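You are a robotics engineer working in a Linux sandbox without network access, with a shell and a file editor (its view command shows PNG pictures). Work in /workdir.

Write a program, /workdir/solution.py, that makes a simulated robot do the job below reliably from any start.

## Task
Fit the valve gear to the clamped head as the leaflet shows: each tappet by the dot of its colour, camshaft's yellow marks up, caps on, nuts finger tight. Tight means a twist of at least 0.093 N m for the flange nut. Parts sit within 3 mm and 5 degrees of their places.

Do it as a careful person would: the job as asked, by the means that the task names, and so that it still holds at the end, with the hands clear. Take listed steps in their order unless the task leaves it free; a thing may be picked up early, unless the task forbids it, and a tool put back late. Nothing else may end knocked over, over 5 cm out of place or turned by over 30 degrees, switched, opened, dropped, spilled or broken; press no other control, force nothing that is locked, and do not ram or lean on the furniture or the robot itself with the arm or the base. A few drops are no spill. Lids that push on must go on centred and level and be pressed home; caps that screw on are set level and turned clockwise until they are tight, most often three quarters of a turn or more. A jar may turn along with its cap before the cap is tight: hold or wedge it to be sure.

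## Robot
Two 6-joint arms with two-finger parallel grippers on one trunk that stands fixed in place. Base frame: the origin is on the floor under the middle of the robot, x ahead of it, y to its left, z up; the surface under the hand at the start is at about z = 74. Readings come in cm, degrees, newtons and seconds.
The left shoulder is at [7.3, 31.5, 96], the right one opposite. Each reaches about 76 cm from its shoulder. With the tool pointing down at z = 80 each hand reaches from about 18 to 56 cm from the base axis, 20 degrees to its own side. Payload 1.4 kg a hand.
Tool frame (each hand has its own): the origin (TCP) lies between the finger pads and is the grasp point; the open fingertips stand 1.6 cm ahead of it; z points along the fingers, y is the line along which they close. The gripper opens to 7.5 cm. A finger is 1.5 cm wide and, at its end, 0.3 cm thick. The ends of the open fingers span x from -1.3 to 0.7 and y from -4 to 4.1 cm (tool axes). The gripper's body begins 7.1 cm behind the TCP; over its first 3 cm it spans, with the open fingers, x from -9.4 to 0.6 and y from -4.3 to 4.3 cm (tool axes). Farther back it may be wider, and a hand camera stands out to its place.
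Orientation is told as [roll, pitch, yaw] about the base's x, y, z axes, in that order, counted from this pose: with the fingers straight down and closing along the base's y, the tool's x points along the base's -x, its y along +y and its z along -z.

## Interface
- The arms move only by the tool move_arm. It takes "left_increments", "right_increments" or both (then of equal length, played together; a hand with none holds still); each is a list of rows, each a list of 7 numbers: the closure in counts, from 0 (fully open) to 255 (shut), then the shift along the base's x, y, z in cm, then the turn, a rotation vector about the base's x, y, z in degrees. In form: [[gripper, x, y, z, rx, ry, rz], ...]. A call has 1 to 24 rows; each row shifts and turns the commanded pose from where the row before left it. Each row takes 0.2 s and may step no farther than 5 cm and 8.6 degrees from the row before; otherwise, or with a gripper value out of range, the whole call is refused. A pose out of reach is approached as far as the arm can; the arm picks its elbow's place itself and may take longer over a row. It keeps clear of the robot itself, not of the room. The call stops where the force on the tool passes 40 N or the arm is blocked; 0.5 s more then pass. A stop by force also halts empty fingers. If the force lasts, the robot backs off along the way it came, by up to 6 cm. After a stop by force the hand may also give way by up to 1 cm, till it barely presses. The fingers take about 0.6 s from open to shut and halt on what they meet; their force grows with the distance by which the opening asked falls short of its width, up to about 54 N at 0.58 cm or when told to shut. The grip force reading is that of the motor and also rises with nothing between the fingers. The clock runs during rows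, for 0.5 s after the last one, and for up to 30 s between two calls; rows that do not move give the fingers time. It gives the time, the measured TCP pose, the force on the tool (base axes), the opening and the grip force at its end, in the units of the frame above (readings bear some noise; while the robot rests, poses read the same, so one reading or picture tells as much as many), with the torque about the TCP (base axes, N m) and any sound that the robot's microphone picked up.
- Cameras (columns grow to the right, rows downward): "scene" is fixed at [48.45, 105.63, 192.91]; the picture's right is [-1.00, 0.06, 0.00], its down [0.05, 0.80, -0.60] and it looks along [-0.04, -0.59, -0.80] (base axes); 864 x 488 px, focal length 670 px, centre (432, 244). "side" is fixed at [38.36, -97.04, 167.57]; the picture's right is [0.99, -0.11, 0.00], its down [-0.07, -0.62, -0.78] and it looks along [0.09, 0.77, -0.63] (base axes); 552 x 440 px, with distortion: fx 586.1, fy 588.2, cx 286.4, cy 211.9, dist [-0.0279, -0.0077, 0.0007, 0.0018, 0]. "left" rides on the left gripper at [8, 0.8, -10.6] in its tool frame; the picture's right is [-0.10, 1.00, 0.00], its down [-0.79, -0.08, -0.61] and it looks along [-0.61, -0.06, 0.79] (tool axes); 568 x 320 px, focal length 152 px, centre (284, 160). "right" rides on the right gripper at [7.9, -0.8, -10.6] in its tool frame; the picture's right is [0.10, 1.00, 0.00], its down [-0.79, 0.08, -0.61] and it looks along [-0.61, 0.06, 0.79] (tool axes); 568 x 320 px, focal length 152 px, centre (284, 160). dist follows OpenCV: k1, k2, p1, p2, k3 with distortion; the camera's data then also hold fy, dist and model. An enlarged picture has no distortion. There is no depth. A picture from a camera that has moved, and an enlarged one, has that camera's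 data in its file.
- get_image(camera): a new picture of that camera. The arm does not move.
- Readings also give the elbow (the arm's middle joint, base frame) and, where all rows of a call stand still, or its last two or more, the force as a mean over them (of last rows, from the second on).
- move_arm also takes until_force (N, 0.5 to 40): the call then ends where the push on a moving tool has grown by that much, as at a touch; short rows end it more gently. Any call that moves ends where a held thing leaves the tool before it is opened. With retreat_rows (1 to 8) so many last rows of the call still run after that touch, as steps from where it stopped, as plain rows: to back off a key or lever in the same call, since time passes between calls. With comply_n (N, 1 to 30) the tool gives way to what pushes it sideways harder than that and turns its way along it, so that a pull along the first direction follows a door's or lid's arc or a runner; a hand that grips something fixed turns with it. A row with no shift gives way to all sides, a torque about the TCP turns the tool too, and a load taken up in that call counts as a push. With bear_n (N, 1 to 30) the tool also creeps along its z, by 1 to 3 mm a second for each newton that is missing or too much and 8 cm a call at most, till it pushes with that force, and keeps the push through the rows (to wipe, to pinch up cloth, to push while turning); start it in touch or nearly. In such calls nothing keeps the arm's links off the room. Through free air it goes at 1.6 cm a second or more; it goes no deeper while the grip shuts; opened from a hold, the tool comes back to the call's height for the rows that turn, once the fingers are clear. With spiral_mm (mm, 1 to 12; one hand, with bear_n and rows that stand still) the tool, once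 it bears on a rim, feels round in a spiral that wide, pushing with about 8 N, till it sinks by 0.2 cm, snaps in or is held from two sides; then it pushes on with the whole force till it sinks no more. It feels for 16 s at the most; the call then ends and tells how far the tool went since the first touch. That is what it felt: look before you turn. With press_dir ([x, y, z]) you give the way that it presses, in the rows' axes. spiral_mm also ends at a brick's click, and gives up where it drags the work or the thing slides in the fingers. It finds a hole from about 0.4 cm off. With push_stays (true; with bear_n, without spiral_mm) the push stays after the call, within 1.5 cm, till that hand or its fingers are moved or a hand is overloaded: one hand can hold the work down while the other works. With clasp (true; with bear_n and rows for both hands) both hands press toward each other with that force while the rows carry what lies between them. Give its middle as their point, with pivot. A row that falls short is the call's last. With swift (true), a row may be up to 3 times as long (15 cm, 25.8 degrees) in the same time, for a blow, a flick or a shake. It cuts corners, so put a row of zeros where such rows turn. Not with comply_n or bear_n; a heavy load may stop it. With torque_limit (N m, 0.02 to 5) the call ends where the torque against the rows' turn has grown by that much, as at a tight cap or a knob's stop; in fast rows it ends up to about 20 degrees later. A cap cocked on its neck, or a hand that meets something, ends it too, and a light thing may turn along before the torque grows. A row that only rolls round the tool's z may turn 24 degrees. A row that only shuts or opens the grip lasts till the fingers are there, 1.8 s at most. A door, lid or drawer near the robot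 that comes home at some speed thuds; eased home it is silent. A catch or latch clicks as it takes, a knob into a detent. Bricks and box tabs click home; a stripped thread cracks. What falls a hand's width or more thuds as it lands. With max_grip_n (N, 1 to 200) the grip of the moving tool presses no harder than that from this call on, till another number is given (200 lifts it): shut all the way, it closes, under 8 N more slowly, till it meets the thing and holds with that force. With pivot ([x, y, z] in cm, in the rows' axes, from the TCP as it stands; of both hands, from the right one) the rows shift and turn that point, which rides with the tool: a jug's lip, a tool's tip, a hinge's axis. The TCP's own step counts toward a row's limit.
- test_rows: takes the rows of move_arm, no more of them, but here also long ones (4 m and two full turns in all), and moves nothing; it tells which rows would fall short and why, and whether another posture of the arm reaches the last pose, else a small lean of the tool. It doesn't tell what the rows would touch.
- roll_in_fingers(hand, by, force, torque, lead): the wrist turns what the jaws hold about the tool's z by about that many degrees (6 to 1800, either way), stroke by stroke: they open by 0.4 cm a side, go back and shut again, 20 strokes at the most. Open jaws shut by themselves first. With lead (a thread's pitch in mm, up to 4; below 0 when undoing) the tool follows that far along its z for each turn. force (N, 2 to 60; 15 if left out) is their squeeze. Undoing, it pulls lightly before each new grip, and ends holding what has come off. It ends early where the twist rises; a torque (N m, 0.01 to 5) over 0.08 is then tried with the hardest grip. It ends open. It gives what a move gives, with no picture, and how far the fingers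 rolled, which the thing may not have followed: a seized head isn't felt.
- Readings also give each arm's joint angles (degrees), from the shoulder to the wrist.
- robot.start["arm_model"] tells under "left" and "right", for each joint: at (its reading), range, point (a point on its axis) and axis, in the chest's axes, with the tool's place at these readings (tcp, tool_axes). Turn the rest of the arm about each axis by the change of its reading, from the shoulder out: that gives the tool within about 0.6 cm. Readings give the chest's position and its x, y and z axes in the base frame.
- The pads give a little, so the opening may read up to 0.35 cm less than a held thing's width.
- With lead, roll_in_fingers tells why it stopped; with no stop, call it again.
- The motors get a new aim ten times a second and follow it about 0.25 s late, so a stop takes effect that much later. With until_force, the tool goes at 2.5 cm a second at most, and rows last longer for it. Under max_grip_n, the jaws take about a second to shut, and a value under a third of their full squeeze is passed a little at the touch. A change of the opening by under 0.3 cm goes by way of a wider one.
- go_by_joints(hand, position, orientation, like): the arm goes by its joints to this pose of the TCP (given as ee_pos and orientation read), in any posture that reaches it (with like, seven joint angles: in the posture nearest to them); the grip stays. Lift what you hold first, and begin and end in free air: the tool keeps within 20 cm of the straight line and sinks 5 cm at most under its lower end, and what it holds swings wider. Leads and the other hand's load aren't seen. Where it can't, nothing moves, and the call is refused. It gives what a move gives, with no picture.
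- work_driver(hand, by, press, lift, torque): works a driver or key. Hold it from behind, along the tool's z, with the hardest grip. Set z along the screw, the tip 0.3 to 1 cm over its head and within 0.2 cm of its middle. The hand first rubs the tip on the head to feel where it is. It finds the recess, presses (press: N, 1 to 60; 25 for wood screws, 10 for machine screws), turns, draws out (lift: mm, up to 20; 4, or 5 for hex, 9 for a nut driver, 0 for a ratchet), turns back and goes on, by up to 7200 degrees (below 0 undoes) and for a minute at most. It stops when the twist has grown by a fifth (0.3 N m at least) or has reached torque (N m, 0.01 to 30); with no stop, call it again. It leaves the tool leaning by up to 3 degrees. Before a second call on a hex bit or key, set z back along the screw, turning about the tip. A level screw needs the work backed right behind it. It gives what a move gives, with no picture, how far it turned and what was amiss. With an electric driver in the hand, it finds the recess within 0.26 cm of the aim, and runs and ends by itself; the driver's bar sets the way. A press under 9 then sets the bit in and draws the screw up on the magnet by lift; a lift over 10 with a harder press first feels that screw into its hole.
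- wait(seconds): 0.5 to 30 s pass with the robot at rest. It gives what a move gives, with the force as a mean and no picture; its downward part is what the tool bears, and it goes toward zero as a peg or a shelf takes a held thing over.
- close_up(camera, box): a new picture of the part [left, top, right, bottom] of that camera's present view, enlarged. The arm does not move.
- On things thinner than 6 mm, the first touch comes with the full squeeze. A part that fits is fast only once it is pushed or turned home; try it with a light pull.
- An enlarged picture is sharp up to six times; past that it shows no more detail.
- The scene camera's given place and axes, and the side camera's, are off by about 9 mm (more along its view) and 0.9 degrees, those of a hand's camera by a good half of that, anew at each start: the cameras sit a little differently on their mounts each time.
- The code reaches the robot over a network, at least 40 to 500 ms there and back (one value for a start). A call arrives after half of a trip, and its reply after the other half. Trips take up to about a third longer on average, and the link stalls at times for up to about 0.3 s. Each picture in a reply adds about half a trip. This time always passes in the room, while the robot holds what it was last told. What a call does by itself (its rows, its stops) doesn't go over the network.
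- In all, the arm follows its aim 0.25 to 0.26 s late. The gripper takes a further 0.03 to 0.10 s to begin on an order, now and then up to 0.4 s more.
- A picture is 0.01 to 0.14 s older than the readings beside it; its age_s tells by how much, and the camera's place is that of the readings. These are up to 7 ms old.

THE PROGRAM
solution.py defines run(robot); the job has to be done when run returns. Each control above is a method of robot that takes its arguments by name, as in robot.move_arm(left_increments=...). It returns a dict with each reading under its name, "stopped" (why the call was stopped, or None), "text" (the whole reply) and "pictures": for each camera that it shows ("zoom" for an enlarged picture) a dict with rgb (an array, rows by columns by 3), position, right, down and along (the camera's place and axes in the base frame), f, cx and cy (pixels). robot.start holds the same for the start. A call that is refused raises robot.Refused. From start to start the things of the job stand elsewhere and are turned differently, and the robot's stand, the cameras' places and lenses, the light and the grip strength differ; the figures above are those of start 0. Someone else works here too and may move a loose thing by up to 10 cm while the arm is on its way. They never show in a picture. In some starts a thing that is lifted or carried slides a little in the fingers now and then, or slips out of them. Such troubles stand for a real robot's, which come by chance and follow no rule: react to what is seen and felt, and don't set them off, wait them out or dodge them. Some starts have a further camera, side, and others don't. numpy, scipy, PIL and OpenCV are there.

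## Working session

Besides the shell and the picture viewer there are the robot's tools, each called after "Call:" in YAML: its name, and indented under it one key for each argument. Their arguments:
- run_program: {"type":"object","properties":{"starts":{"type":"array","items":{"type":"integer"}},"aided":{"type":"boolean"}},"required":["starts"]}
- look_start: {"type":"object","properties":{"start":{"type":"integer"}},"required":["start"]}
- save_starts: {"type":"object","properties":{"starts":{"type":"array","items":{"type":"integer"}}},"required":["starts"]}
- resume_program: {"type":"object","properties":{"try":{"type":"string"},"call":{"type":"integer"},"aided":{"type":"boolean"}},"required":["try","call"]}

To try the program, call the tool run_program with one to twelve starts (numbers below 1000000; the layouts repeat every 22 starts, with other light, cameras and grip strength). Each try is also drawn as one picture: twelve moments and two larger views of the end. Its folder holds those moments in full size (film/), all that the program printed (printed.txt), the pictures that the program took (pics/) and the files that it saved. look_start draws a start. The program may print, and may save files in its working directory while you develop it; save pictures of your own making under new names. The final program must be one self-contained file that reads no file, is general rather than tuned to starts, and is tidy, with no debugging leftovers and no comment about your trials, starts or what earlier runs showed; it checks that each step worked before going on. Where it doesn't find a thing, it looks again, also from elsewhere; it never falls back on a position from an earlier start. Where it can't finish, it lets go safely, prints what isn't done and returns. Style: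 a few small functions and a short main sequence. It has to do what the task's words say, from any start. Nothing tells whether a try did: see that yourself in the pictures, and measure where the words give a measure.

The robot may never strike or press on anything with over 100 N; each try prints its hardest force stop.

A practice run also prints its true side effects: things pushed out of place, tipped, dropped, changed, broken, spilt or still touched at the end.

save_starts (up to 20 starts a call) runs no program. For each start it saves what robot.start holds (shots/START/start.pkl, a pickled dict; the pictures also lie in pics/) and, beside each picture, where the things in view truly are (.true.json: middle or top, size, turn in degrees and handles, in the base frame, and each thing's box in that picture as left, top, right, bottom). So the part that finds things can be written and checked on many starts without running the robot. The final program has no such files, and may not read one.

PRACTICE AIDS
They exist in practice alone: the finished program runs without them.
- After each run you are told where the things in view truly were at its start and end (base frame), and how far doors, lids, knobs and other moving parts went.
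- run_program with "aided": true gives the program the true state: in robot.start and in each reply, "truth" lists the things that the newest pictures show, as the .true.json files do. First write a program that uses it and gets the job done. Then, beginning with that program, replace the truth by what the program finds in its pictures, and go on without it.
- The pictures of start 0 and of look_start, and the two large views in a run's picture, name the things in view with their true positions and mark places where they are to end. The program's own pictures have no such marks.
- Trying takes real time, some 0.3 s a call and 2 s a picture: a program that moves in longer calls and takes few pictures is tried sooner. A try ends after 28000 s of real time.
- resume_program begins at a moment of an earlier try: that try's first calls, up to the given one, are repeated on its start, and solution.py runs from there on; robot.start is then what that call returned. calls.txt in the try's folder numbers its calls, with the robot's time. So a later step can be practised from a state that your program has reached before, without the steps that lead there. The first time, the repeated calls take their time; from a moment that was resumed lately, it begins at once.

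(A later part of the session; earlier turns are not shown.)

```bash
cd /workdir; cat src/h_job.py
```

```text
# ---------------------------------------------------------------- taking and leaving parts

GOOD_MATCH = 0.5


def measure(bench, arm, part, reach):
    """Corrects a loose part's frame by a look from where the hand is. Tells whether the part was in sight."""
    kind = part.kind
    view = arm.look(kind.shape.box(part.frame, reach + 0.8), bench.things(part))
    if view.shows(carry(part.frame, kind.shape.points)).mean() < 0.3:
        return False
    shifts, swivel = spread(reach, 0.14), spread(min(40 * reach, kind.period // 20 * 10), 5)
    if kind is SHAFT:
        slack, steps = [0.5, 0.5, 0.3, 1, 5, 2], combinations(shifts[::2], shifts[::2], [0], [0], swivel[::2], [0])
    else:
        slack, steps = [0.5, 0.5, 0.1, 0, 0, 5 * (kind.shape is not TAPPET)], combinations(shifts, shifts, [0], [0], [0], swivel)
    frame, match = fit_shape([(view, kind.shape)], part.frame, slack, steps=steps, cell=0.2 if kind is SHAFT else 0.12)
    if match < GOOD_MATCH:
        bench.forget(part)
        bench.phantoms.append(part.frame[:3, 3])
        raise Mishap("it wasn't where it had been seen")
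    part.frame = frame
    return True


def measure_from_afar(bench, arm, part):
    """Measures a part that the head hides from the hand that comes for it."""
    for swing in (0, -40, 40):
        if bench.go_and_see(arm, part.frame[:3, 3], swing, 24):
            arm.sight_deck(bench.things())
            if measure(bench, arm, part, 1.0):
                return
    raise Mishap("it couldn't be seen well enough")


def grips(arm, kind, firm):
    """Whether the fingers' opening fits a hold on a part of this kind."""
    return -0.35 < arm.opening - kind.width < 0.04 if firm else 0.6 * kind.width < arm.opening < kind.width + 1


def check_grip(arm, firm):
    if not grips(arm, arm.part.kind, firm):
        raise Mishap("it slipped")


def refit(bench, arm):
    """Checks the grip, and looks at how the part sits in the fingers."""
    check_grip(arm, True)
    shape = arm.part.kind.shape
    view = arm.look(shape.box(arm.tool @ arm.held, 1.3), bench.things(arm.part))
    guess, pivot = arm.tool @ arm.held, arm.tool @ pose(BITE)
    slides = combinations(spread(0.75, 0.15), [0], spread(0.9, 0.15), [0], spread(18, 1.5 if shape is CAMSHAFT else 6), [0])
    (frame, match), (slid, slid_match) = (
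        fit_shape([(view, shape)], guess, slack, pivot, steps, 0.1)
        for slack, steps in (([0.1, 0.03, 0.1, 2, 2, 1], None), ([0.4, 0.03, 0.4, 2, 8, 1], slides)))
    if max(match, slid_match) < GOOD_MATCH - 0.1:
        raise Mishap("it had shifted in the fingers")
    arm.held = inv(arm.tool) @ (slid if slid_match > match + 0.05 else frame)


def pick(bench, arm, part, grip, firm):
    """Grips the part with the tool at this frame on it, and lifts it."""
    kind = part.kind
    if HEAD.hides(np.eye(4), (backed(part.frame @ grip, HOVER) @ arm.mount)[:3, 3], carry(part.frame, [Z]), 0)[0]:
        measure_from_afar(bench, arm, part)
    arm.set_opening(kind.span)
    bench.travel(arm, backed(part.frame @ grip, HOVER))
    arm.sight_deck(bench.things())
    measure(bench, arm, part, 1.0)
    if strain(arm, part.frame @ grip, kind.span - 0.2, 0, bench.obstacles(part), part.frame[:3, 3]) > 1.2 * BARRED:
        raise Mishap("it stood differently from how it had seemed")
    arm.move(backed(part.frame @ grip, 1.9))
    measure(bench, arm, part, 0.28)
    arm.glide(part.frame @ grip, 0.12, backed)
    arm.set_opening(0)
    if not grips(arm, kind, firm):
        arm.set_opening(kind.span)
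        raise Mishap("the fingers didn't close on it properly")
    arm.part, arm.held, arm.load = part, inv(arm.tool) @ part.frame, kind.weight
    arm.held[1, 3] = inv(grip)[1, 3]
    arm.move(raised(arm.tool, HOVER), pace=0.8)
    check_grip(arm, firm)


def let_go(arm, opening):
    """Opens the fingers round the part, which then counts as standing where it is, and draws back."""
    arm.move(arm.tool, push=-arm.load * Z)
    arm.part.frame, arm.part, arm.load = arm.tool @ arm.held, None, 0
    arm.set_opening(opening)
    arm.move(backed(arm.tool, 1.5), backed(arm.tool, HOVER), pace=0.8)


def put_down(bench, arm, frame):
    part, tool = arm.part, frame @ inv(arm.held)
    bench.travel(arm, raised(tool, HOVER))
    part.frame = arm.tool @ arm.held
    arm.sight_deck(bench.things())
    check_grip(arm, False)
    arm.glide(raised(tool, 1.5 if arm.load else 0.5), 0.25)
    arm.move(raised(tool, -0.1), pace=0.3, push=0 * Z)
    arm.move(tool, push=-(arm.load + 2) * Z)
    let_go(arm, part.kind.span)
    part.frame = pose(np.r_[part.frame[:2, 3], frame[2, 3]], frame)


# ---------------------------------------------------------------- fitting parts

PITCH, NUT_ON_STUD = 0.125, 0.7


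def take_bearings(bench, arm, seat):
    """Corrects the arm's model by a look at the deck or, where that is hidden, at the seat's landmark."""
    if arm.part:
        arm.part.frame = arm.tool @ arm.held
    if arm.sight_deck(bench.things()) or not seat.landmark:
        return
    shape, frame = seat.landmark
    view = arm.look(shape.box(frame, 1), [thing for thing in bench.things()[1:] if shape is PEDESTAL or thing[0] is not CAP])
    steps = combinations(*[spread(0.4, 0.1)] * 2, [0], [0], [0], [0])
    seen, match = fit_shape([(view, shape)], frame, [0.2, 0.2, 0.1, 0.2, 0.2, 0.3], steps=steps, cell=0.1)
    if match > GOOD_MATCH:
        view.frame = frame @ inv(seen) @ view.frame
        arm.learn(view)


def height_over(arm, frame):
    return (arm.tool @ arm.held - frame)[2, 3]


def set_in(bench, arm, seat, frame, low):
    """Lines the held part up over the frame and lowers it to the height low, trying again where it catches."""
    kind = seat.kind
    aside = 0.35 * Y * np.sign(min(frame[1, 3] - np.array(PEDESTALS), key=abs)) * (kind.shape is TAPPET)

    def tool_at(height, offset=0 * Z):
        return pose(height * Z + offset) @ frame @ inv(arm.held)

    bench.travel(arm, tool_at(kind.mouth + 3, aside))
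    take_bearings(bench, arm, seat)
    refit(bench, arm)
    arm.glide(tool_at(kind.mouth + 0.9, aside), 0.3)
    for offset in 0.12 * np.array([0 * Z, 0 * Z, X, -X, Y, -Y]):
        take_bearings(bench, arm, seat)
        refit(bench, arm)
        arm.glide(tool_at(kind.mouth + 0.2, offset), 0.07)
        arm.move(tool_at(max(kind.mouth - 0.7, low), offset), pace=0.15, push=0 * Z)
        arm.move(tool_at(low), pace=0.3, push=0 * Z)
        if not kind.let_go:
            arm.move(tool_at(low), push=-(arm.load + 3) * Z)
        if height_over(arm, frame) < low + (0.5 if kind.let_go else 0.25):
            return
        arm.move(tool_at(kind.mouth + 0.9), pace=0.5)
    raise Mishap("it wouldn't go in")


def look_at_fit(bench, arm, seat, part):
    """Corrects the frame of a part on its seat by a look. Returns its height over the seat."""
    take_bearings(bench, arm, seat)
    kind, swivel = seat.kind, 30 * (seat.kind is NUTS)
    guess = pose(seat.frame[:3, 3], turn(turn_of(part.frame)[2] * Z))
    view = arm.look(kind.shape.box(raised(guess, 0.7), 1.3), bench.things(part))
    steps = combinations(*[spread(0.12, 0.12)] * 2, np.arange(-0.1, kind.mouth + 0.1, 0.07), [0], [0], spread(swivel, 6))
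    frame, match = fit_shape([(view, kind.shape)], guess, [0.08, 0.08, 0.5, 2, 2, swivel], steps=steps, cell=0.08)
    if match < (0.65 if kind is NUTS else 0.4):
        return np.inf
    part.frame = frame
    return (frame - seat.frame)[2, 3]


def press_home(bench, arm, seat, part):
    """Presses on the middle of a part with the shut fingers. Returns the height over its seat that they felt."""
    pokes = holds_at(seat.kind.height)
    pokes[:, 0, 3] -= [np.average(tip[:, 0], weights=np.exp(-tip[:, 2] / 0.1)) for tip in carry(pokes, FINGERTIP)]
    tools = ((seat.frame @ yaws(np.arange(0, 360, 10)))[:, None] @ pokes).reshape(-1, 4, 4)
    costs = strain(arm, tools, 0, HOVER, bench.obstacles(part), carry(seat.frame, HOVER * Z)) + gap(arm.tool, tools)[1] / 45
    tool = tools[costs.argmin()]
    arm.set_opening(0)
    bench.travel(arm, raised(tool, HOVER))
    take_bearings(bench, arm, seat)
    arm.glide(raised(tool, (part.frame - seat.frame)[2, 3] + 0.4), 0.2)
    arm.move(tool, pace=0.3, push=0 * Z)
    arm.move(tool, push=-6 * Z, rest=4)
    height = (arm.tool - tool)[2, 3]
    arm.move(arm.tool, push=0 * Z)
    arm.move(raised(tool, HOVER))
    return height


def screw_on(bench, arm, seat, frame, arc):
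    """Turns the nut that sits on its stud in strokes of this arc, till it is so tight that it forces the fingers apart."""
    part, height = arm.part, NUT_ON_STUD
    grip = inv(arm.held)

    def tools_at(angles):
        return raised(frame, height) @ yaws(-np.array(angles, float)) @ grip

    for stroke in range(9 * 360 // arc):
        narrowest, push = arm.opening, -3 * Z * (height > 0.45)
        for angles in np.split(np.arange(10, arc + 1, 10), arc // 20 if height < 0.12 + PITCH * arc / 360 else 1):
            height = max(height - PITCH * 10 * len(angles) / 360, 0)
            arm.move(*tools_at(angles), push=push)
            narrowest = min(narrowest, arm.opening)
            if arm.opening > narrowest + 0.045 and height < 0.3:
                return let_go(arm, NUTS.span)
        if push.any():
            arm.move(arm.tool, push=0 * Z)
        part.frame, arm.part = raised(frame, height), None
        arm.set_opening(NUTS.span)
        arm.move(*tools_at(range(arc - 10, -1, -10)))
        if (stroke + 1) * arc % 360 == 0:
            seen = look_at_fit(bench, arm, seat, part)
            height = np.clip(seen, 0, 1) if seen < np.inf else height
        arm.move(*tools_at([0]))
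        arm.set_opening(0)
        arm.part = part
        check_grip(arm, False)
    raise Mishap("it wouldn't tighten")


def fit(bench, arm, seat, arc, frame):
    """Fits the held part to its seat and checks that it sits there."""
    kind, part = seat.kind, arm.part
    if kind is NUTS:
        set_in(bench, arm, seat, frame, NUT_ON_STUD - 0.1)
        screw_on(bench, arm, seat, frame, arc)
    else:
        lows = np.linspace(0, kind.let_go, 8)
        rooms = room_around(carry(raised(frame, lows) @ inv(arm.held), hand_points(kind.width + 0.6)), bench.obstacles(part))
        set_in(bench, arm, seat, frame, lows[np.minimum(rooms, 0.2).argmax()])
        let_go(arm, kind.width + 0.7)
    felt = 0 if kind.shape in (NUT, CAMSHAFT) else press_home(bench, arm, seat, part)
    seen = look_at_fit(bench, arm, seat, part)
    if felt < -0.5 or seen == np.inf and felt == 0:
        bench.forget(part)
        raise Mishap("it wasn't on its seat")
    if min(felt or np.inf, seen) > 0.25:
        raise Mishap("it didn't sit down")
    part.frame, part.fitted = pose(seat.frame[:3, 3], turn(turn_of(part.frame)[2] * Z)), True


# ---------------------------------------------------------------- the job

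def recover(bench, seat):
    """Frees the hands after a mishap: what they still hold is put down, what they have lost is forgotten."""
    for arm in bench.arms:
        if arm.part and arm.opening < 0.5 * arm.part.kind.width:
            arm.part.frame = arm.tool @ arm.held
            bench.forget(arm.part)
            arm.part, arm.load = None, 0
        if arm.tool[2, 3] < 18:
            arm.move((raised if arm.part else backed)(arm.tool, HOVER))
        if arm.part:
            put_down(bench, arm, Errand(bench, seat, 2).best_stopover(arm))


def fill(bench, seat):
    """Brings a part to the seat, by way of stopovers if need be. Tells whether it sits there."""
    mishaps, shaken = 0, False
    for _ in range(12):
        try:
            if shaken:
                recover(bench, seat)
            shaken = False
            bench.survey(seat.kind)
            errand = Errand(bench, seat, min(mishaps, 4))
            arm, part, grip, firm = errand.first_grip()
            pick(bench, arm, part, grip, firm)
            way = firm and errand.way_to_seat(arm)
            if way:
                fit(bench, arm, seat, *way)
                return True
            put_down(bench, arm, errand.best_stopover(arm))
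        except Mishap as mishap:
            print(f"{seat.name}: {mishap}")
            mishaps, shaken = mishaps + 1, True
    with suppress(Mishap):
        recover(bench, seat)
    return False


def seats_in_order(dots):
    """The seats in the leaflet's order: black tappets, silver tappets, camshaft, caps, nuts."""
    bearings = [pose((0, y, BEARING)) for y in PEDESTALS]
    return ([Seat(kind, (0, y, TAPPET_SEAT)) for kind in (BLACK, SILVER) for y, dot in zip(BORES, dots) if dot is kind]
            + [Seat(SHAFT, (0, 0, BEARING))]
            + [Seat(CAPS, bearing[:3, 3], (PEDESTAL, bearing)) for bearing in bearings]
            + [Seat(NUTS, carry(bearing, (x, 0, CAPS.height)), (CAPPED, bearing)) for bearing in bearings for x in (STUD_X, -STUD_X)])


def run(robot):
    bench = Bench(robot)
    try:
        seats = seats_in_order(bench.set_up())
    except Mishap as mishap:
        print(f"Nothing is done: {mishap}.")
        return
    while seats and fill(bench, seats[0]):
        seats.pop(0)
    for arm in bench.arms:
        with suppress(Mishap):
            bench.park(arm)
    print("Not done: " + "; ".join(seat.name for seat in seats) if seats else "The valve gear is fitted.")
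```

```bash
cd /workdir; cat src/g_bench.py
```

```text
# ---------------------------------------------------------------- the bench and what is on it

PARKED = {"left": pose((24, 52, 100)) @ DOWN, "right": pose((24, -52, 100)) @ DOWN}
TILES = combinations((-14, 14), (-24, 24, -48, 48, 0), [0])
TILE, FRONT = block((-15, 15), (-14, 14), (0, 2)), block((-28, -12), (-33, 33), (0, 6))


class Part:
    def __init__(self, kind, frame):
        self.kind, self.frame, self.fitted = kind, frame, False


class Bench:
    """The arms, the fixed cameras, and all that is known of the things round them."""

    def __init__(self, robot):
        self.robot, self.arms = robot, [Arm(robot, side) for side in SHOULDERS]
        self.head, self.leaflet, self.lenses = np.zeros(3), pose(10 * X), {}
        self.parts, self.phantoms, self.last_seen, self.changed = [], [], np.array([-14.0, 0, 0]), True

    def things(self, *but):
        """The shapes and frames of all that stands on the bench, but for these parts."""
        return ([(HEAD, np.eye(4)), (REST, pose(REST_MIDDLE)), (LEAFLET_STAND, self.leaflet)]
                + [(part.kind.shape, part.frame) for part in self.parts if part not in but])

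    def obstacles(self, *but):
        return self.things(*but) + [(TRUNK, pose(-self.head))]

    def loose(self, kind):
        return [part for part in self.parts if part.kind is kind and not part.fitted]

    def forget(self, part):
        self.parts.remove(part)
        self.last_seen, self.changed = part.frame[:3, 3], True

    # ---- moving about

    def travel(self, arm, goal):
        """Takes the hand and what it holds to this frame, with the other arm out of the way."""
        for other in self.arms:
            if other is not arm:
                self.park(other)
        self.take(arm, goal)

    def take(self, arm, goal):
        points = hand_points(round(arm.opening, 1))
        if arm.part:
            points = np.vstack([points, carry(arm.held, arm.part.kind.shape.points[::7])])
        route = route_to(arm, goal, points, self.obstacles(arm.part))
        if route is None:
            raise Mishap("there was no free way")
        arm.parked = False
        if not arm.follow(route, 2 if arm.load else 4, rest=3):
            raise Mishap("the arm was stopped on its way")

    def park(self, arm):
        if not arm.parked:
            self.take(arm, pose(-self.head) @ PARKED[arm.side])
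            arm.parked = True

    def go_and_see(self, arm, target, swing, height):
        """Takes the hand to where its camera sees the target. Tells whether it could."""
        for tool in vantages(arm, target, swing, height):
            if room_around(carry(tool, hand_points(FULL_OPENING)), self.obstacles()) > 2:
                with suppress(Mishap):
                    self.travel(arm, tool)
                    return arm.set_opening(FULL_OPENING)
        return False

    # ---- setting up

    def locate_head(self):
        """Parks the arms and makes the head the world's origin."""
        for arm in self.arms:
            arm.move(raised(arm.tool, BENCH_IN_BASE + 27 - arm.tool[2, 3]), PARKED[arm.side], pace=4)
        head = find_head([View(picture) for picture in self.robot.start["pictures"].values()])
        if head is None:
            head = find_head([View(self.robot.get_image(camera=name)["pictures"][name]) for name in self.robot.start["pictures"]])
        if head is None:
            raise Mishap("the head wasn't found")
        self.head = head
        for arm in self.arms:
            arm.stand, arm.parked = pose(-head) @ arm.stand, True

    def fixed_view(self, name, points):
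        view = close_up(self.robot, name, self.lenses[name], points)
        view.frame, view.screens = self.lenses[name].frame, [(HEAD, np.eye(4))]
        return view

    def place_cameras(self):
        """Places the fixed cameras by the deck, and returns their views of it."""
        views = []
        for name in self.robot.start["pictures"].keys() - SHOULDERS.keys():
            self.lenses[name] = lens = View(self.robot.start["pictures"][name])
            lens.frame = pose(-self.head) @ lens.frame
            view = self.fixed_view(name, block((-10, 10), (-24, 24), [DECK]))
            if place_view(view, 4):
                lens.frame = view.frame
                views.append(view)
            else:
                del self.lenses[name]
        return views

    def calibrate(self, arm):
        """Teaches an arm where its fingers and the head truly are, and returns its views of the deck."""
        if not any(arm.find_fingers() > 0.6 for _ in range(2)):
            raise Mishap(f"the {arm.side} camera didn't show its fingers")
        views, side = [], np.sign(SHOULDERS[arm.side][1])
        for y, swing, height in ((8, 0, 25), (12, -35, 22), (12, 35, 22), (16, -70, 20), (0, 0, 21), (14, 0, 19), (4, 20, 24)):
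            if len(views) < 5 and self.go_and_see(arm, np.array([0, side * y, DECK]), side * swing, height):
                view = arm.sight_deck([(HEAD, np.eye(4))], max(6 / 2.5 ** len(views), 0.6))
                views += [view] if view else []
        if len(views) < 2:
            raise Mishap(f"the {arm.side} camera didn't find the deck")
        return views

    def set_up(self):
        """Gets to know the head, the arms and the leaflet. Returns the kind of tappet that each dot asks for."""
        self.locate_head()
        behind = block((8, 45), (-33, 33), (0, 27))
        decks = self.place_cameras()
        leaflets = [self.fixed_view(name, behind) for name in self.lenses]
        for arm in self.arms:
            decks += self.calibrate(arm)
            leaflets.append(arm.look(behind, [(HEAD, np.eye(4))]))
        self.leaflet = find_leaflet(leaflets)
        shades = np.ma.median(np.ma.masked_invalid([dot_shades(view) for view in decks]), axis=0)
        if shades.mask.any() or (shades < 0.65).sum() != BLACK.count:
            raise Mishap("the dots couldn't be read")
        return [BLACK if shade < 0.65 else SILVER for shade in shades]

    # ---- looking for the parts

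    def views_of(self, areas):
        """Views of these areas: first by the fixed cameras, then by the hands from more and more sides."""
        for name, lens in sorted(self.lenses.items()):
            for area in areas:
                if lens.holds(lens.project(area.mean(0)), -20):
                    for arm in self.arms:
                        self.park(arm)
                    yield self.fixed_view(name, area)
        for swing, nearness in product((0, -50, 50), (0, 1)):
            for area in areas:
                arm = sorted(self.arms, key=lambda arm: norm(arm.stand[:3, 3] - area.mean(0)))[nearness]
                if self.go_and_see(arm, area.mean(0), swing, 27):
                    yield arm.look(area)

    def look_for_camshaft(self):
        for view in self.views_of([FRONT]):
            view.screens = view.screens + self.things()[::2]
            frame = find_camshaft(view)
            if frame is not None:
                self.parts.append(Part(SHAFT, frame))
                return

    def look_for_small_parts(self):
        """Looks over the bench, nearest to where a part was last seen first, till none is missing."""
        for view in self.views_of([tile + TILE for tile in TILES[np.argsort(norm(TILES - self.last_seen, axis=1))]]):
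            small = [part for part in self.parts if part.kind is not SHAFT and not part.fitted]
            view.screens = view.screens + self.things(*small)
            for kind, frame in spot_parts(view):
                if all(norm(frame[:3, 3] - place) > 1 for place in self.phantoms):
                    self.parts = [part for part in self.parts if part not in small or gap(part.frame, frame)[0] > 1.6]
                    self.parts.append(Part(kind, frame))
            if not set(self.missing()) - {SHAFT}:
                return

    def missing(self):
        return [kind for kind in KINDS if sum(part.kind is kind for part in self.parts) < kind.count]

    def survey(self, kind):
        """Looks for the missing parts, if one has just gone missing or none of this kind is at hand."""
        if not self.loose(kind) and not self.changed:
            self.phantoms = []
        if self.changed or not self.loose(kind):
            if SHAFT in self.missing():
                self.look_for_camshaft()
            if set(self.missing()) - {SHAFT}:
                self.look_for_small_parts()
        self.changed = False
        if not self.loose(kind):
            raise Mishap("none was found")


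# ---------------------------------------------------------------- choosing hands, holds and stopovers

HOVER = 3.8
EASY, HOP = 6.0, 4.0
STROKES = {60: 2.5, 120: 0.6, 180: 0.0}  # what it costs to screw a nut on in strokes of so many degrees


class Seat:
    """The place where a part is to end. Its landmark is a shape with its frame that can be seen right there."""

    def __init__(self, kind, position, landmark=None):
        self.kind, self.frame, self.landmark = kind, pose(position), landmark
        self.name = f"{kind.name} at x = {position[0]:g}, y = {position[1]:g}"


def stopovers(kind):
    """The frames at which a part can be put down on its way."""
    if kind is SHAFT:
        places = [(*REST_MIDDLE[:2], ON_REST, end, roll) for end in (0, 180) for roll in range(0, 360, 15)]
        places += [(x, side * y, 2, end, roll) for x, y in ((-23, 25), (-11, 32)) for side in (-1, 1)
                   for end in (0, 180) for roll in range(0, 360, 90)]
        return np.array([pose(place[:3], turn(place[3] * Z) @ turn(place[4] * Y)) for place in places])
    places = np.vstack([block((-20, -11, -2), (-37, -29, 29, 37), [0]), block([-23], (-18, -6, 6, 18), [0]),
                        block((-17, -12), (-18, 18), [0]), block(REST_MIDDLE[:1], (-4, 4), [REST_PLATE])])
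    on_deck = pose(block([-4.1 if kind.shape is TAPPET else -4.6], (-13, -6, 6, 13), [DECK]), turn(90 * Z))
    return np.vstack([(pose(places)[:, None] @ yaws((0, 45, 90, 135) if kind is CAPS else [0])).reshape(-1, 4, 4), on_deck])


class Errand:
    """Finds the easiest way to bring a part to the seat. Whim blurs the costs, so that other ways get their turn."""

    def __init__(self, bench, seat, whim):
        self.bench, self.seat, self.kind, self.whim = bench, seat, seat.kind, whim
        loose = bench.loose(seat.kind)
        self.parts = [part for part in loose if gap(part.frame, seat.frame)[0] < 3.5] or loose
        self.around = bench.obstacles(*self.parts[:len(self.parts) == 1])

    def blurred(self, costs):
        return costs + self.whim * np.random.random(np.shape(costs))

    def at_place(self, arm, frame, holds, obstacles):
        """The costs of taking or leaving a part that stands free at this frame, with each of these holds."""
        return strain(arm, frame @ holds, self.kind.span, HOVER, obstacles, carry(frame, 0.5 * Z))

    def at_seat(self, arm, holds):
        """The costs, by way and hold, of fitting a part, and for each way the length of a stroke and the part's frame."""
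        kind, seat = self.kind, self.seat
        frames = seat.frame @ (yaws(np.arange(0, 360, 10)) if kind is NUTS else kind.turns)
        costs = strain(arm, raised(frames, kind.let_go)[:, None] @ holds, kind.span if kind is NUTS else kind.width + 0.6,
                       kind.mouth - kind.let_go + 2, self.bench.obstacles(*self.parts), carry(seat.frame, (kind.mouth + 0.5) * Z))
        if kind is not NUTS:
            return costs, list(product([0], frames))
        swept = [np.max([np.roll(costs, k, 0) for k in range(arc // 10 + 1)], 0) + extra for arc, extra in STROKES.items()]
        return np.vstack(swept), list(product(STROKES, frames))

    @cached_property
    def direct(self):
        """The costs, by arm and hold, of going straight to the seat."""
        costs = [self.at_seat(arm, self.kind.holds[:self.kind.firm])[0].min(0) for arm in self.bench.arms]
        return np.pad(costs, ((0, 0), (0, len(self.kind.holds) - self.kind.firm)), constant_values=np.inf)

    @cached_property
    def onward(self):
        """The free stopovers, the cost of going on from each, and the least cost of going on by arm and hold."""
        kind, movable = self.kind, self.around[2:]
        spots = [spot for spot in stopovers(kind) if room_around(carry(spot, kind.shape.points[::5]) + Z / 2, movable) > 0.4]
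        holds = kind.turns[::len(kind.turns) // 10 + 1, None] @ kind.holds
        stops = np.reshape([[self.at_place(arm, spot, holds, self.around).min(0) for arm in self.bench.arms] for spot in spots],
                           (-1, *self.direct.shape))
        with_hold = self.direct
        for _ in range(3):
            from_spot = (stops + with_hold).min((1, 2)) + HOP
            with_hold = np.minimum(with_hold, (stops + from_spot[:, None, None]).min(0, initial=np.inf))
        return spots, from_spot, with_hold

    def askew_grip(self, arm, part):
        """Searches the leaning, twisted and shallow holds on a small part. Returns the least cost and its hold."""
        kind, length = self.kind, max(self.kind.shape.points[:, 0].max() - 1.5, 0) * 1.3
        bounds = np.array([(-length, -180, -40, -20, 0.5), (length, 180, 40, 55, 0.55 * kind.height)])
        tries = np.random.uniform(*bounds, (8000, 5))
        for scatter in (0.08, 0.04, 0.02, 0.01, 0):
            along, yaw, lean, tilt, overlap = tries.T
            rim = pose(np.outer(np.sign(lean) * kind.width / 2, Y))
            holds = (pose(np.outer(along, X) + kind.height * Z) @ yaws(yaw) @ rim @ turned(np.outer(lean, X)) @ inv(rim)
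                     @ holds_at(-overlap, tilt))
            twist = (yaw + kind.period / 2) % kind.period - kind.period / 2
            costs = self.at_place(arm, part.frame, holds, self.bench.obstacles()) + (lean / 20) ** 2 + (twist / 20) ** 2 + 1 / overlap
            best = tries[np.argsort(costs)[:12]]
            tries = np.vstack([best, np.random.normal(best.repeat(40, 0), scatter * np.ptp(bounds, axis=0)).clip(*bounds)])
        return costs.min(), holds[costs.argmin()]

    def first_grip(self):
        """The arm, the part and the tool's frame on that part to begin with, and whether that hold is firm."""
        kind, arms, holds = self.kind, self.bench.arms, self.kind.turns[:, None] @ self.kind.holds
        costs = np.array([[self.at_place(arm, part.frame, holds, self.bench.obstacles(part)) for arm in arms] for part in self.parts])
        easy = (costs + self.direct[:, None]).min() < EASY
        costs = self.blurred(costs + (self.direct if easy else self.onward[2])[:, None])
        part, arm, way, hold = np.unravel_index(costs.argmin(), costs.shape)
        choices = [(costs.min(), arms[arm], self.parts[part], holds[way, hold], hold < kind.firm)]
        if kind is not SHAFT and costs.min() > 2 * EASY + HOP:
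            for arm, part in product(arms, self.parts):
                cost, hold = self.askew_grip(arm, part)
                choices.append((self.blurred(cost) + self.onward[1].min(initial=np.inf), arm, part, hold, False))
        cost, *choice = min(choices, key=lambda choice: choice[0])
        if cost >= BARRED:
            raise Mishap("no hand could reach one")
        return choice

    def way_to_seat(self, arm):
        """The length of a stroke and the frame in which the held part is best fitted, or None if it can't be so."""
        costs, ways = self.at_seat(arm, inv(arm.held)[None])
        return ways[self.blurred(costs).argmin()] if costs.min() < BARRED else None

    def best_stopover(self, arm):
        spots, from_spot, _ = self.onward
        costs = np.array([self.at_place(arm, spot, self.kind.turns @ inv(arm.held), self.around) + min(rest, 99)
                          for spot, rest in zip(spots, from_spot)])
        if costs.min(initial=np.inf) >= BARRED:
            raise Mishap("there was no place to put it down")
        spot, way = np.unravel_index(self.blurred(costs).argmin(), costs.shape)
        return spots[spot] @ self.kind.turns[way]
```

```bash
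cd /workdir; cat src/a_geo.py src/b_kin.py src/d_arm.py
```

```text
"""Fits tappets, camshaft, caps and nuts to the clamped cylinder head.

Lengths are in cm and angles in degrees. The world frame is the head's own: its origin lies on the
bench under the head's middle, y runs along the bores away from the red fork, and z points up.
Every picture is placed in that frame by the dots and bolt holes on the head's deck.
"""
from contextlib import suppress
from functools import cached_property, lru_cache
from itertools import product

import cv2
import numpy as np
from numpy.linalg import inv, norm
from scipy.optimize import least_squares
from scipy.spatial import ConvexHull
from scipy.spatial.transform import Rotation

# ---------------------------------------------------------------- dimensions

BENCH_IN_BASE = 74.0
DECK = 8.1
BORES = np.array([-16.0, -11.9, -6.7, -2.6, 2.6, 6.7, 11.9, 16.0])
DOTS = np.array([(-3.0, y, DECK) for y in BORES])
BOLT_HOLES = np.array([(x, y, DECK) for x in (-4.8, 4.8) for y in (-16.6, -9.3, -3, 3, 9.3, 16.6)])
PEDESTALS = (0.0, -19.5, 19.5)
TAPPET_SEAT, BEARING = DECK - 1.7, DECK + 2.9
STUD_X, STUD_TOP = 2.7, DECK + 5.85
X, Y, Z = np.eye(3)


# ---------------------------------------------------------------- poses

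def unit(v):
    return v / norm(v, axis=-1, keepdims=True)


def turn(vectors):
    """The rotation matrices of rotation vectors."""
    vectors = np.array(vectors, float)
    return Rotation.from_rotvec(vectors.reshape(-1, 3), degrees=True).as_matrix().reshape(vectors.shape + (3,))


def turn_of(frames):
    vectors = Rotation.from_matrix(frames[..., :3, :3].reshape(-1, 3, 3)).as_rotvec(degrees=True)
    return vectors.reshape(frames.shape[:-2] + (3,))


def pose(position=(0, 0, 0), rotation=np.eye(3)):
    """Frames as 4 x 4 matrices. Like the functions below, it takes one or a whole stack."""
    frames = np.zeros(np.broadcast_shapes(np.shape(position)[:-1], rotation.shape[:-2]) + (4, 4))
    frames[..., :3, :3], frames[..., :3, 3], frames[..., 3, 3] = rotation[..., :3, :3], position, 1
    return frames


def raised(frames, height):
    return pose(np.multiply.outer(height, Z)) @ frames


def backed(tools, distance):
    """Tool frames drawn back as straight up as they can be without moving the way that the fingers close."""
    return pose(distance * unit(Z - tools[..., 2:3, 1] * tools[..., :3, 1])) @ tools


def turned(vectors):
    return pose(rotation=turn(vectors))


def frame_of(step):
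    """The frame of six numbers: a shift and a rotation vector."""
    return pose(step[..., :3], turn(step[..., 3:]))


def step_of(frames):
    return np.concatenate([frames[..., :3, 3], turn_of(frames)], -1)


def carry(frames, points):
    shifts = frames[:3, 3] if frames.ndim == 2 else frames[..., None, :3, 3]
    return np.asarray(points, float) @ np.swapaxes(frames[..., :3, :3], -1, -2) + shifts


def gap(a, b):
    """Distance and angle between frames."""
    step = step_of(inv(a) @ b)
    return norm(step[..., :3], axis=-1), norm(step[..., 3:], axis=-1)


def angle_between(a, b):
    return np.degrees(np.arccos(np.clip((unit(a) * unit(b)).sum(-1), -1, 1)))


def combinations(*values):
    """Every way to take one value from each list, a row each."""
    return np.stack(np.meshgrid(*values, indexing="ij"), -1).reshape(-1, len(values)).astype(float)


def spread(reach, step):
    return np.arange(-reach, reach + step / 2, step)


# ---------------------------------------------------------------- pictures

class View:
    """A picture, its camera's frame, and the shapes with their frames that screen things from it."""

    def __init__(self, picture):
        self.rgb = picture["rgb"].astype(np.float32)
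        self.f, self.centre = picture["f"], np.array([picture["cx"], picture["cy"]])
        self.size = np.array(self.rgb.shape[1::-1])
        u, _, v = np.linalg.svd(np.array([picture[axis] for axis in ("right", "down", "along")]).T)
        self.frame, self.screens = pose(picture["position"], u @ v), []
        shades = np.log(self.rgb + 20) @ np.float32([[0.33, 1.2, -0.7], [0.34, 0, 1.4], [0.33, -1.2, -0.7]])
        self.shades = {0: cv2.GaussianBlur(shades, (0, 0), 0.8)}

    @property
    def eye(self):
        return self.frame[:3, 3]

    def project(self, points, frame=None):
        local = carry(inv(self.frame if frame is None else frame), points)
        return self.centre + self.f * local[..., :2] / np.maximum(local[..., 2:], 1e-3)

    def at_height(self, pixels, height):
        flat = (np.asarray(pixels, float) - self.centre) / self.f
        rays = np.concatenate([flat, np.ones_like(flat[..., :1])], -1) @ self.frame[:3, :3].T
        return self.eye + rays * (height - self.eye[2]) / np.minimum(rays[..., 2:], -1e-3)

    def pixel_at(self, points):
        """The size of a pixel at about these points."""
        return np.mean(np.abs((points - self.eye) @ self.frame[:3, 2])) / self.f

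    def holds(self, pixels, border=3):
        return ((pixels > border) & (pixels < self.size - border)).all(-1)

    def shows(self, points, swell=0.08):
        shown = self.holds(self.project(points))
        for shape, frame in self.screens:
            shown[shown] = ~shape.hides(frame, self.eye, points[shown], swell)
        return shown

    def softened(self, length, points):
        """Brightness and hue, blurred by about this length at those points."""
        level = int(max(0, round(2 * np.log2(length / self.pixel_at(points)))))
        if level not in self.shades:
            self.shades[level] = cv2.GaussianBlur(self.shades[0], (0, 0), 0.8 * 2 ** (level / 2))
        return self.shades[level]

    def colours(self, pixels, image=None):
        """The colours at a two-dimensional array of pixel places."""
        places = np.clip(pixels - 0.5, -9, 9999).astype(np.float32)
        return cv2.remap(self.rgb if image is None else image, places, None, cv2.INTER_LINEAR,
                         borderMode=cv2.BORDER_REPLICATE)

    def plan(self, xs, ys, height, image=None):
        """The picture as it lies on a level plane, rows along x and columns along y."""
        return self.colours(self.project(combinations(xs, ys, [height]).reshape(len(xs), len(ys), 3)), image)


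def greenness(rgb):
    return (rgb[..., 1] - (rgb[..., 0] + rgb[..., 2]) / 2) / (rgb.sum(-1) / 3 + 25)


def peak(scores):
    """The place of a score map's highest value, to a fraction of a cell, and that value."""
    at = np.array(np.unravel_index(scores.argmax(), scores.shape))
    if (at == 0).any() or (at == np.array(scores.shape) - 1).any():
        return at.astype(float), 0.0
    top = scores[tuple(at)]
    before, after = (np.array([scores[tuple(at + way * step)] for step in np.eye(2, dtype=int)]) for way in (-1, 1))
    return at + 0.5 * (before - after) / np.minimum(before + after - 2 * top, -1e-9), top


# ---------------------------------------------------------------- placing a camera by the head

def disc_scores(view, cell, margin):
    """How much each spot of the deck looks like a bolt hole and like a dot, and the spots' x and y."""
    xs, ys = np.arange(-6 - margin, 6 + margin, cell), np.arange(-18 - margin, 18 + margin, cell)
    deck = view.plan(xs, ys, DECK)
    maps = []
    for image, radius, half, least in ((np.log(deck.max(-1) + 20), 0.5, 0.75, 0.06), (greenness(deck), 0.7, 0.8, 0.04)):
        n = int(round(half / cell))
        distance = np.hypot(*np.mgrid[-n:n + 1, -n:n + 1]) * cell
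        disc = np.clip((distance - radius) / 0.12, -0.5, 0.5).astype(np.float32)
        disc = (disc - disc.mean()) / disc.std() / disc.size
        box = (2 * n + 1,) * 2
        contrast = np.sqrt(np.maximum(cv2.blur(image ** 2, box) - cv2.blur(image, box) ** 2, least ** 2))
        maps.append(cv2.filter2D(image, -1, disc) / contrast)
    return maps, xs, ys


def deck_marks(view, reach, least):
    """The deck's discs found within reach of where the view expects them: their places and their pixels."""
    cell = 0.05 if reach < 0.5 else 0.1
    maps, xs, ys = disc_scores(view, cell, reach + 0.3)
    n = int(round(reach / cell))
    places, pixels = [], []
    for scores, discs in zip(maps, (BOLT_HOLES, DOTS)):
        for disc in discs:
            i, j = np.abs(xs - disc[0]).argmin() - n, np.abs(ys - disc[1]).argmin() - n
            at, score = peak(scores[i:i + 2 * n + 1, j:j + 2 * n + 1])
            pixel = view.project([xs[i] + at[0] * cell, ys[j] + at[1] * cell, DECK])
            if score > least and view.holds(pixel, 4):
                places.append(disc)
                pixels.append(pixel)
    return np.reshape(places, (-1, 3)), np.reshape(pixels, (-1, 2))


def slide_onto_deck(view, reach):
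    """Shifts and turns the view's camera to where the deck's discs match best."""
    maps, xs, ys = disc_scores(view, 0.1, reach + 5)
    maps = [cv2.GaussianBlur(cv2.dilate(np.maximum(m - 0.5, 0), np.ones((7, 7))), (0, 0), 2)[::2, ::2].copy() for m in maps]
    cell, n = 0.2, int(reach / 0.2)
    steps = combinations([0], [0], spread(3, 1.5), spread(6, 3), spread(6, 3), spread(8, 2))
    moves = pose(DECK * Z) @ frame_of(steps) @ pose(-DECK * Z)
    totals = np.zeros((len(moves), 2 * n + 1, 2 * n + 1), np.float32)
    for scores, discs in zip(maps, (BOLT_HOLES, DOTS)):
        seen = view.at_height(view.project(carry(moves, discs)), DECK)[..., :2]
        corners = np.clip(np.round((seen - (xs[0], ys[0])) / cell) - n, 0, np.array(scores.shape) - 2 * n - 1)
        for total, places in zip(totals, corners.astype(int)):
            for i, j in places:
                total += scores[i:i + 2 * n + 1, j:j + 2 * n + 1]
    best, i, j = np.unravel_index(totals.argmax(), totals.shape)
    view.frame = inv(pose([(i - n) * cell, (j - n) * cell, 0]) @ moves[best]) @ view.frame


def place_view(view, doubt):
    """Corrects the view's frame by the deck; doubt is how far off the deck may seem. Returns the marks used."""
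    guess = view.frame
    if doubt > 1:
        slide_onto_deck(view, doubt)
    slack = np.array([doubt] * 3 + [2 * doubt] * 3)
    for reach, least, noise in ((0.9, 0.65, 0.15), (0.6, 0.7, 0.06), (0.3, 0.8, 0.02), (0.2, 0.8, 0.012))[doubt <= 1:]:
        places, pixels = deck_marks(view, reach, least)
        if len(places) < 4:
            break
        scale = norm(places - view.eye, axis=1, keepdims=True) / view.f

        so_far = step_of(inv(guess) @ view.frame)

        def misses(more):
            off = (view.project(places, guess @ frame_of(so_far + more)) - pixels) * scale / noise
            return np.r_[off.ravel(), (so_far + more) / slack]

        fit = least_squares(misses, np.zeros(6), loss="cauchy", f_scale=2)
        view.frame = guess @ frame_of(so_far + fit.x)
        good = norm(fit.fun[:-6].reshape(-1, 2), axis=1) < 5
    else:
        if good.sum() >= 5 and np.ptp(places[good, 0]) > 1:
            return places[good], pixels[good]
    view.frame = guess
    return None
# ---------------------------------------------------------------- the arms' geometry

DOWN = np.diag([-1.0, 1.0, -1.0, 1.0])
SHOULDERS = {"left": np.array([6.0, 30.0, 96.0]), "right": np.array([6.0, -30.0, 96.0])}
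UPPER_ARM, FOREARM, ELBOW_BEND, WRIST, HAND, CRANK = 26.4, 25.22, 13.77, 7.4, 16.63, 4.4
JOINT_AXES = np.array([Z, Y, Y, Y, -X, Z])
JOINT_STEPS = np.array([0 * X, 2 * X, UPPER_ARM * Z, FOREARM * Z, WRIST * Z, 0 * Z])
JOINT_ZEROS = np.array([0, 0, -ELBOW_BEND, ELBOW_BEND, 0, 0])
JOINT_RANGE = np.array([[-100, -45, 23, -85, -82, -115], [100, 112, 160, 85, 82, 115]])
HAND_MIDDLE = (-CRANK, 0, 4 - HAND)
STIFFNESS = np.radians([8000, 8000, 8000, 1000, 1000, 1000])  # N cm a degree


def joints_for(tools):
    """Joint angles for tool frames given from the shoulder. Out of reach, the elbow comes out straight."""
    along, across = tools[..., :3, 2], tools[..., :3, 0]
    wrist = tools[..., :3, 3] - HAND * along - CRANK * across
    swing = np.arctan2(wrist[..., 1], wrist[..., 0])
    out = np.stack([np.cos(swing), np.sin(swing), 0 * swing], -1)
    aside = np.cross(Z, out)
    pitch = np.arctan2((along * out).sum(-1), along[..., 2]) % (2 * np.pi)
    r = (wrist * out).sum(-1) - WRIST * np.sin(pitch) - 2
    h = wrist[..., 2] - WRIST * np.cos(pitch)
    bend = np.arccos(np.clip((r ** 2 + h ** 2 - UPPER_ARM ** 2 - FOREARM ** 2) / (2 * UPPER_ARM * FOREARM), -1, 1))
    lift = np.arctan2(r, h) - np.arctan2(FOREARM * np.sin(bend), UPPER_ARM + FOREARM * np.cos(bend))
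    elbow = bend + np.radians(ELBOW_BEND)
    unrolled = np.cross(aside, np.sin(pitch)[..., None] * out + np.cos(pitch)[..., None] * Z)
    roll = np.arctan2((across * np.cross(along, unrolled)).sum(-1), (across * unrolled).sum(-1))
    lean = np.arcsin(np.clip((along * aside).sum(-1), -1, 1))
    return np.degrees(np.stack([swing, lift, elbow, pitch - lift - elbow, lean, roll], -1))


def links(joints):
    """The frames of the six joints and of the tool, from the shoulder."""
    steps = pose(JOINT_STEPS, turn(JOINT_AXES * (joints + JOINT_ZEROS)[..., None]))
    frames = [steps[..., 0, :, :]]
    for i in range(1, 6):
        frames.append(frames[-1] @ steps[..., i, :, :])
    return frames + [frames[-1] @ pose([CRANK, 0, HAND])]


def torques(joints, point, force):
    """The torques on the joints, in N cm, of a force at this point of the tool frame."""
    frames = links(joints)
    place = (frames[-1] @ [*point, 1])[..., :3]
    return np.stack([np.cross(frame[..., :3, :3] @ axis, place - frame[..., :3, 3]) @ force
                     for frame, axis in zip(frames, JOINT_AXES)], -1)


# ---------------------------------------------------------------- an arm with its hand and camera

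FULL_OPENING = 7.5
BITE = np.array([-0.1, 0, 1.0])
ERROR_SLACK = np.array([[3, 3, 1, 1, 1, 1], [1, 1, 1, 4, 3, 3], [0.02, 0.02, 0.02, 0.06, 0.12, 0.02],
                        [0.1, 0.1, 0.1, 0.3, 0.3, 0.3]])  # of stand, joint zeros, sag per cm of lever, and hand
FRICTION_LAG = np.array([0.15, 0.28, 0.15, 0.17, 0.2, 0.2])
SIGHT_SLACK = np.array([0.06, 0.06, 0.06, 0.15, 0.15, 0.15])


class Mishap(Exception):
    """A step that didn't work."""


def close_up(robot, camera, lens, points, widest=1.0):
    """An enlarged picture round these points. The lens is a whole view of that camera, put in its present place."""
    pixels = np.clip(lens.project(points), 0, lens.size)
    size = lens.size * np.clip((np.ptp(pixels, axis=0) / lens.size).max(), 1 / 6, widest)
    corner = np.clip((pixels.min(0) + pixels.max(0) - size) / 2, 0, lens.size - size)
    return View(robot.close_up(camera=camera, box=[*corner.tolist(), *(corner + size).tolist()])["pictures"]["zoom"])


class Arm:
    """Moves one hand in the world frame. Each look at the deck teaches it how its readings differ from the truth."""

    def __init__(self, robot, side):
        self.robot, self.side, self.stand = robot, side, pose(SHOULDERS[side])
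        self.part, self.held, self.parked = None, None, False
        self.errors, self.trim, self.sights = np.zeros((4, 6)), np.zeros(6), []
        self.note(robot.start)
        self.closure, self.load, self.aim, self.lead = 0, 0.0, self.joints, np.zeros(6)
        self.lens = View(robot.start["pictures"][side])
        self.mount = self.told_mount = inv(pose(SHOULDERS[side]) @ links(self.joints)[-1]) @ self.lens.frame

    def note(self, reply):
        rotation = Rotation.from_euler("xyz", reply[self.side + "_orientation"], degrees=True).as_matrix()
        self.joints = joints_for(pose(np.array(reply[self.side + "_ee_pos"]) - SHOULDERS[self.side], rotation) @ DOWN)
        self.opening, self.stopped = reply[self.side + "_opening"], reply.get("stopped")
        self.force = np.array(reply[self.side + "_force"])

    # ---- where the tool truly is

    def modelled(self, joints, errors):
        stand, zeros, sag, hand = errors.reshape(4, 6)
        return self.stand @ frame_of(stand) @ links(joints + zeros + sag * torques(joints, HAND_MIDDLE, Z))[-1] @ frame_of(hand)

    def tools_at(self, joints):
        """The tool's true frames at these readings: the model, trimmed near the place of the latest look."""
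        latest = self.sights[-1][0] if self.sights else self.joints
        nearness = np.exp(-(((joints - latest) / (15, 20, 30, 40, 40, 120)) ** 2).sum(-1, keepdims=True))
        return self.modelled(joints, self.errors) @ frame_of(nearness * self.trim)

    def joints_at(self, tools):
        """The readings at which the tool truly has these frames."""
        to_shoulder = inv(self.stand @ frame_of(self.errors[0]))
        joints = ideal = joints_for(to_shoulder @ tools)
        for _ in range(2):
            joints = joints + ideal - joints_for(to_shoulder @ self.tools_at(joints))
        return joints

    @property
    def tool(self):
        return self.tools_at(self.joints)

    def learn(self, view):
        """Fits the model anew to all views that the deck has placed."""
        self.sights.append((self.joints, view.frame))
        joints, cameras = map(np.array, zip(*self.sights))
        from_seen = self.mount @ inv(cameras)

        def misses(errors):
            off = step_of(from_seen @ self.modelled(joints, errors)) / SIGHT_SLACK
            return np.r_[off.ravel(), errors / ERROR_SLACK.ravel()]

        self.errors = least_squares(misses, self.errors.ravel(), x_scale=ERROR_SLACK.ravel(), max_nfev=3).x.reshape(4, 6)
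        self.trim = step_of(inv(self.modelled(self.joints, self.errors)) @ view.frame @ inv(self.mount))

    # ---- looking

    def aim_lens(self):
        self.lens.frame = self.tool @ self.mount
        self.lens.screens = [(hand_shape(round(self.opening, 1)), self.tool)]

    def look(self, points, screens=(), widest=1.0):
        """A close-up of these points."""
        self.aim_lens()
        view = close_up(self.robot, self.side, self.lens, points, widest)
        self.joints = joints_for(pose(-SHOULDERS[self.side]) @ view.frame @ inv(self.told_mount))
        self.aim_lens()
        view.frame, view.screens = self.lens.frame, self.lens.screens + list(screens)
        return view

    def sight_deck(self, screens=(), doubt=0.4):
        """Corrects the model by a look at the deck. Returns that view, or None if too little of the deck shows."""
        self.aim_lens()
        self.lens.screens += screens
        marks = np.vstack([DOTS, BOLT_HOLES])
        marks = marks[self.lens.shows(marks + 0.15 * Z) & (angle_between(self.lens.eye - marks, Z) < 68)]
        if len(marks) < 5:
            return None
        nearest = marks[np.argsort(norm(marks - self.tool[:3, 3], axis=1))[:20 if doubt > 1 else 12]]
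        view = self.look(np.vstack([nearest + (1 + doubt) * way for way in (X, -X, Y, -Y)]), screens, 0.7)
        if not place_view(view, doubt):
            return None
        self.learn(view)
        return view

    def find_fingers(self):
        """Corrects the camera's mount by the fingers' outlines. Tells how well they matched."""
        sights = []
        for opening in (FULL_OPENING, 4.6, 2.2):
            self.set_opening(opening)
            view = self.look(carry(self.tool, block((-1, 1), (-5.6, 5.6), (-1, 2.5))))
            view.frame, view.screens = self.mount, []
            sights.append((view, finger_outline(self.opening)))
        steps = combinations(*[spread(1.35, 0.15)] * 3, [0], [0], [0])
        tool, match = fit_shape(sights, np.eye(4), [0.7] * 3 + [0.3] * 3, steps=steps, cell=0.15)
        self.mount = inv(tool) @ self.mount
        return match

    # ---- moving

    def play(self, aims, **how):
        """Sends the motors through these joint angles, one a row. Tells whether they ran to the end."""
        tools = links(np.vstack([self.aim, aims]))[-1]
        rows = np.c_[np.full(len(aims), self.closure), np.diff(tools[:, :3, 3], axis=0), turn_of(tools[1:] @ inv(tools[:-1]))]
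        for first in range(0, len(rows), 24):
            try:
                self.note(self.robot.move_arm(**{self.side + "_increments": rows[first:first + 24].tolist()}, **how))
            except self.robot.Refused as refusal:
                self.stopped = str(refusal)
            if self.stopped:
                self.aim = self.joints + self.bend(self.joints, 0 * Z)
                return False
        self.aim = aims[-1]
        return True

    def bend(self, joints, push):
        """How far the aim must lie beyond the joints to bear the load and to push with this force."""
        return torques(joints, BITE, self.load * Z + push) / STIFFNESS

    def follow(self, route, pace, push=None, rest=2, **how):
        """Goes through a list of joint readings at up to pace cm a row, more slowly near both ends.

        A move in touch with something has a push, if only a zero one. After a free one, what it missed is learnt.
        """
        corners = np.vstack([self.joints, route])
        fine = np.vstack([*np.linspace(corners[:-1], corners[1:], 8, endpoint=False, axis=1), corners[-1]])
        tools = links(fine)[-1]
        shifts, turns = gap(tools[:-1], tools[1:])
        from_end = np.minimum(shifts.cumsum(), shifts.sum() - shifts.cumsum())
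        clock = np.r_[0, np.maximum(shifts / np.minimum(pace, 1 + 0.5 * from_end), turns / 7).cumsum()]
        ticks = np.linspace(0, clock[-1], int(clock[-1]) + 3)
        path = np.stack([np.interp(ticks, clock, joint) for joint in fine.T], 1)
        leads = [self.lead]
        for step in np.diff(path, axis=0):
            leads.append(np.clip(leads[-1] + 3 * step, -FRICTION_LAG, FRICTION_LAG))
        aims = path + leads + self.bend(path, 0 * Z if push is None else push)
        aims += np.maximum(1 - np.arange(len(aims)) / min(len(aims) - 1, 4), 0)[:, None] * (self.aim - aims[0])
        self.lead = leads[-1]
        done = self.play(np.vstack([aims[1:]] + [aims[-1]] * rest), **how)
        if done and push is None:
            self.aim = self.aim + 0.7 * (self.joints - path[-1])
        return done

    def move(self, *tools, pace=1.0, **how):
        return self.follow(self.joints_at(np.array(tools)), pace, **how)

    def glide(self, tool, within, lift=raised):
        """Comes down to the frame in shrinking steps, each of which takes out what the last one missed."""
        up = (lift(tool, 1) - tool)[:3, 3]
        for attempt in range(4):
            if attempt:
                self.move(lift(tool, 0.5))
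            for _ in range(7):
                height = (self.tool - tool)[:3, 3] @ up
                wanted = max(0.55 * height - 0.12, 0)
                if height < 0.08:
                    break
                if not self.move(lift(tool, wanted)) or (self.tool - tool)[:3, 3] @ up > wanted + 0.6:
                    raise Mishap("something was in the hand's way")
            if norm(np.cross((self.tool - tool)[:3, 3], up)) < within * (1 + attempt / 3) and height > -0.12:
                break

    def set_opening(self, opening, **how):
        self.closure = int(round(255 * np.clip(1 - opening / FULL_OPENING, 0, 1)))
        return self.play(self.aim[None], **how)
```

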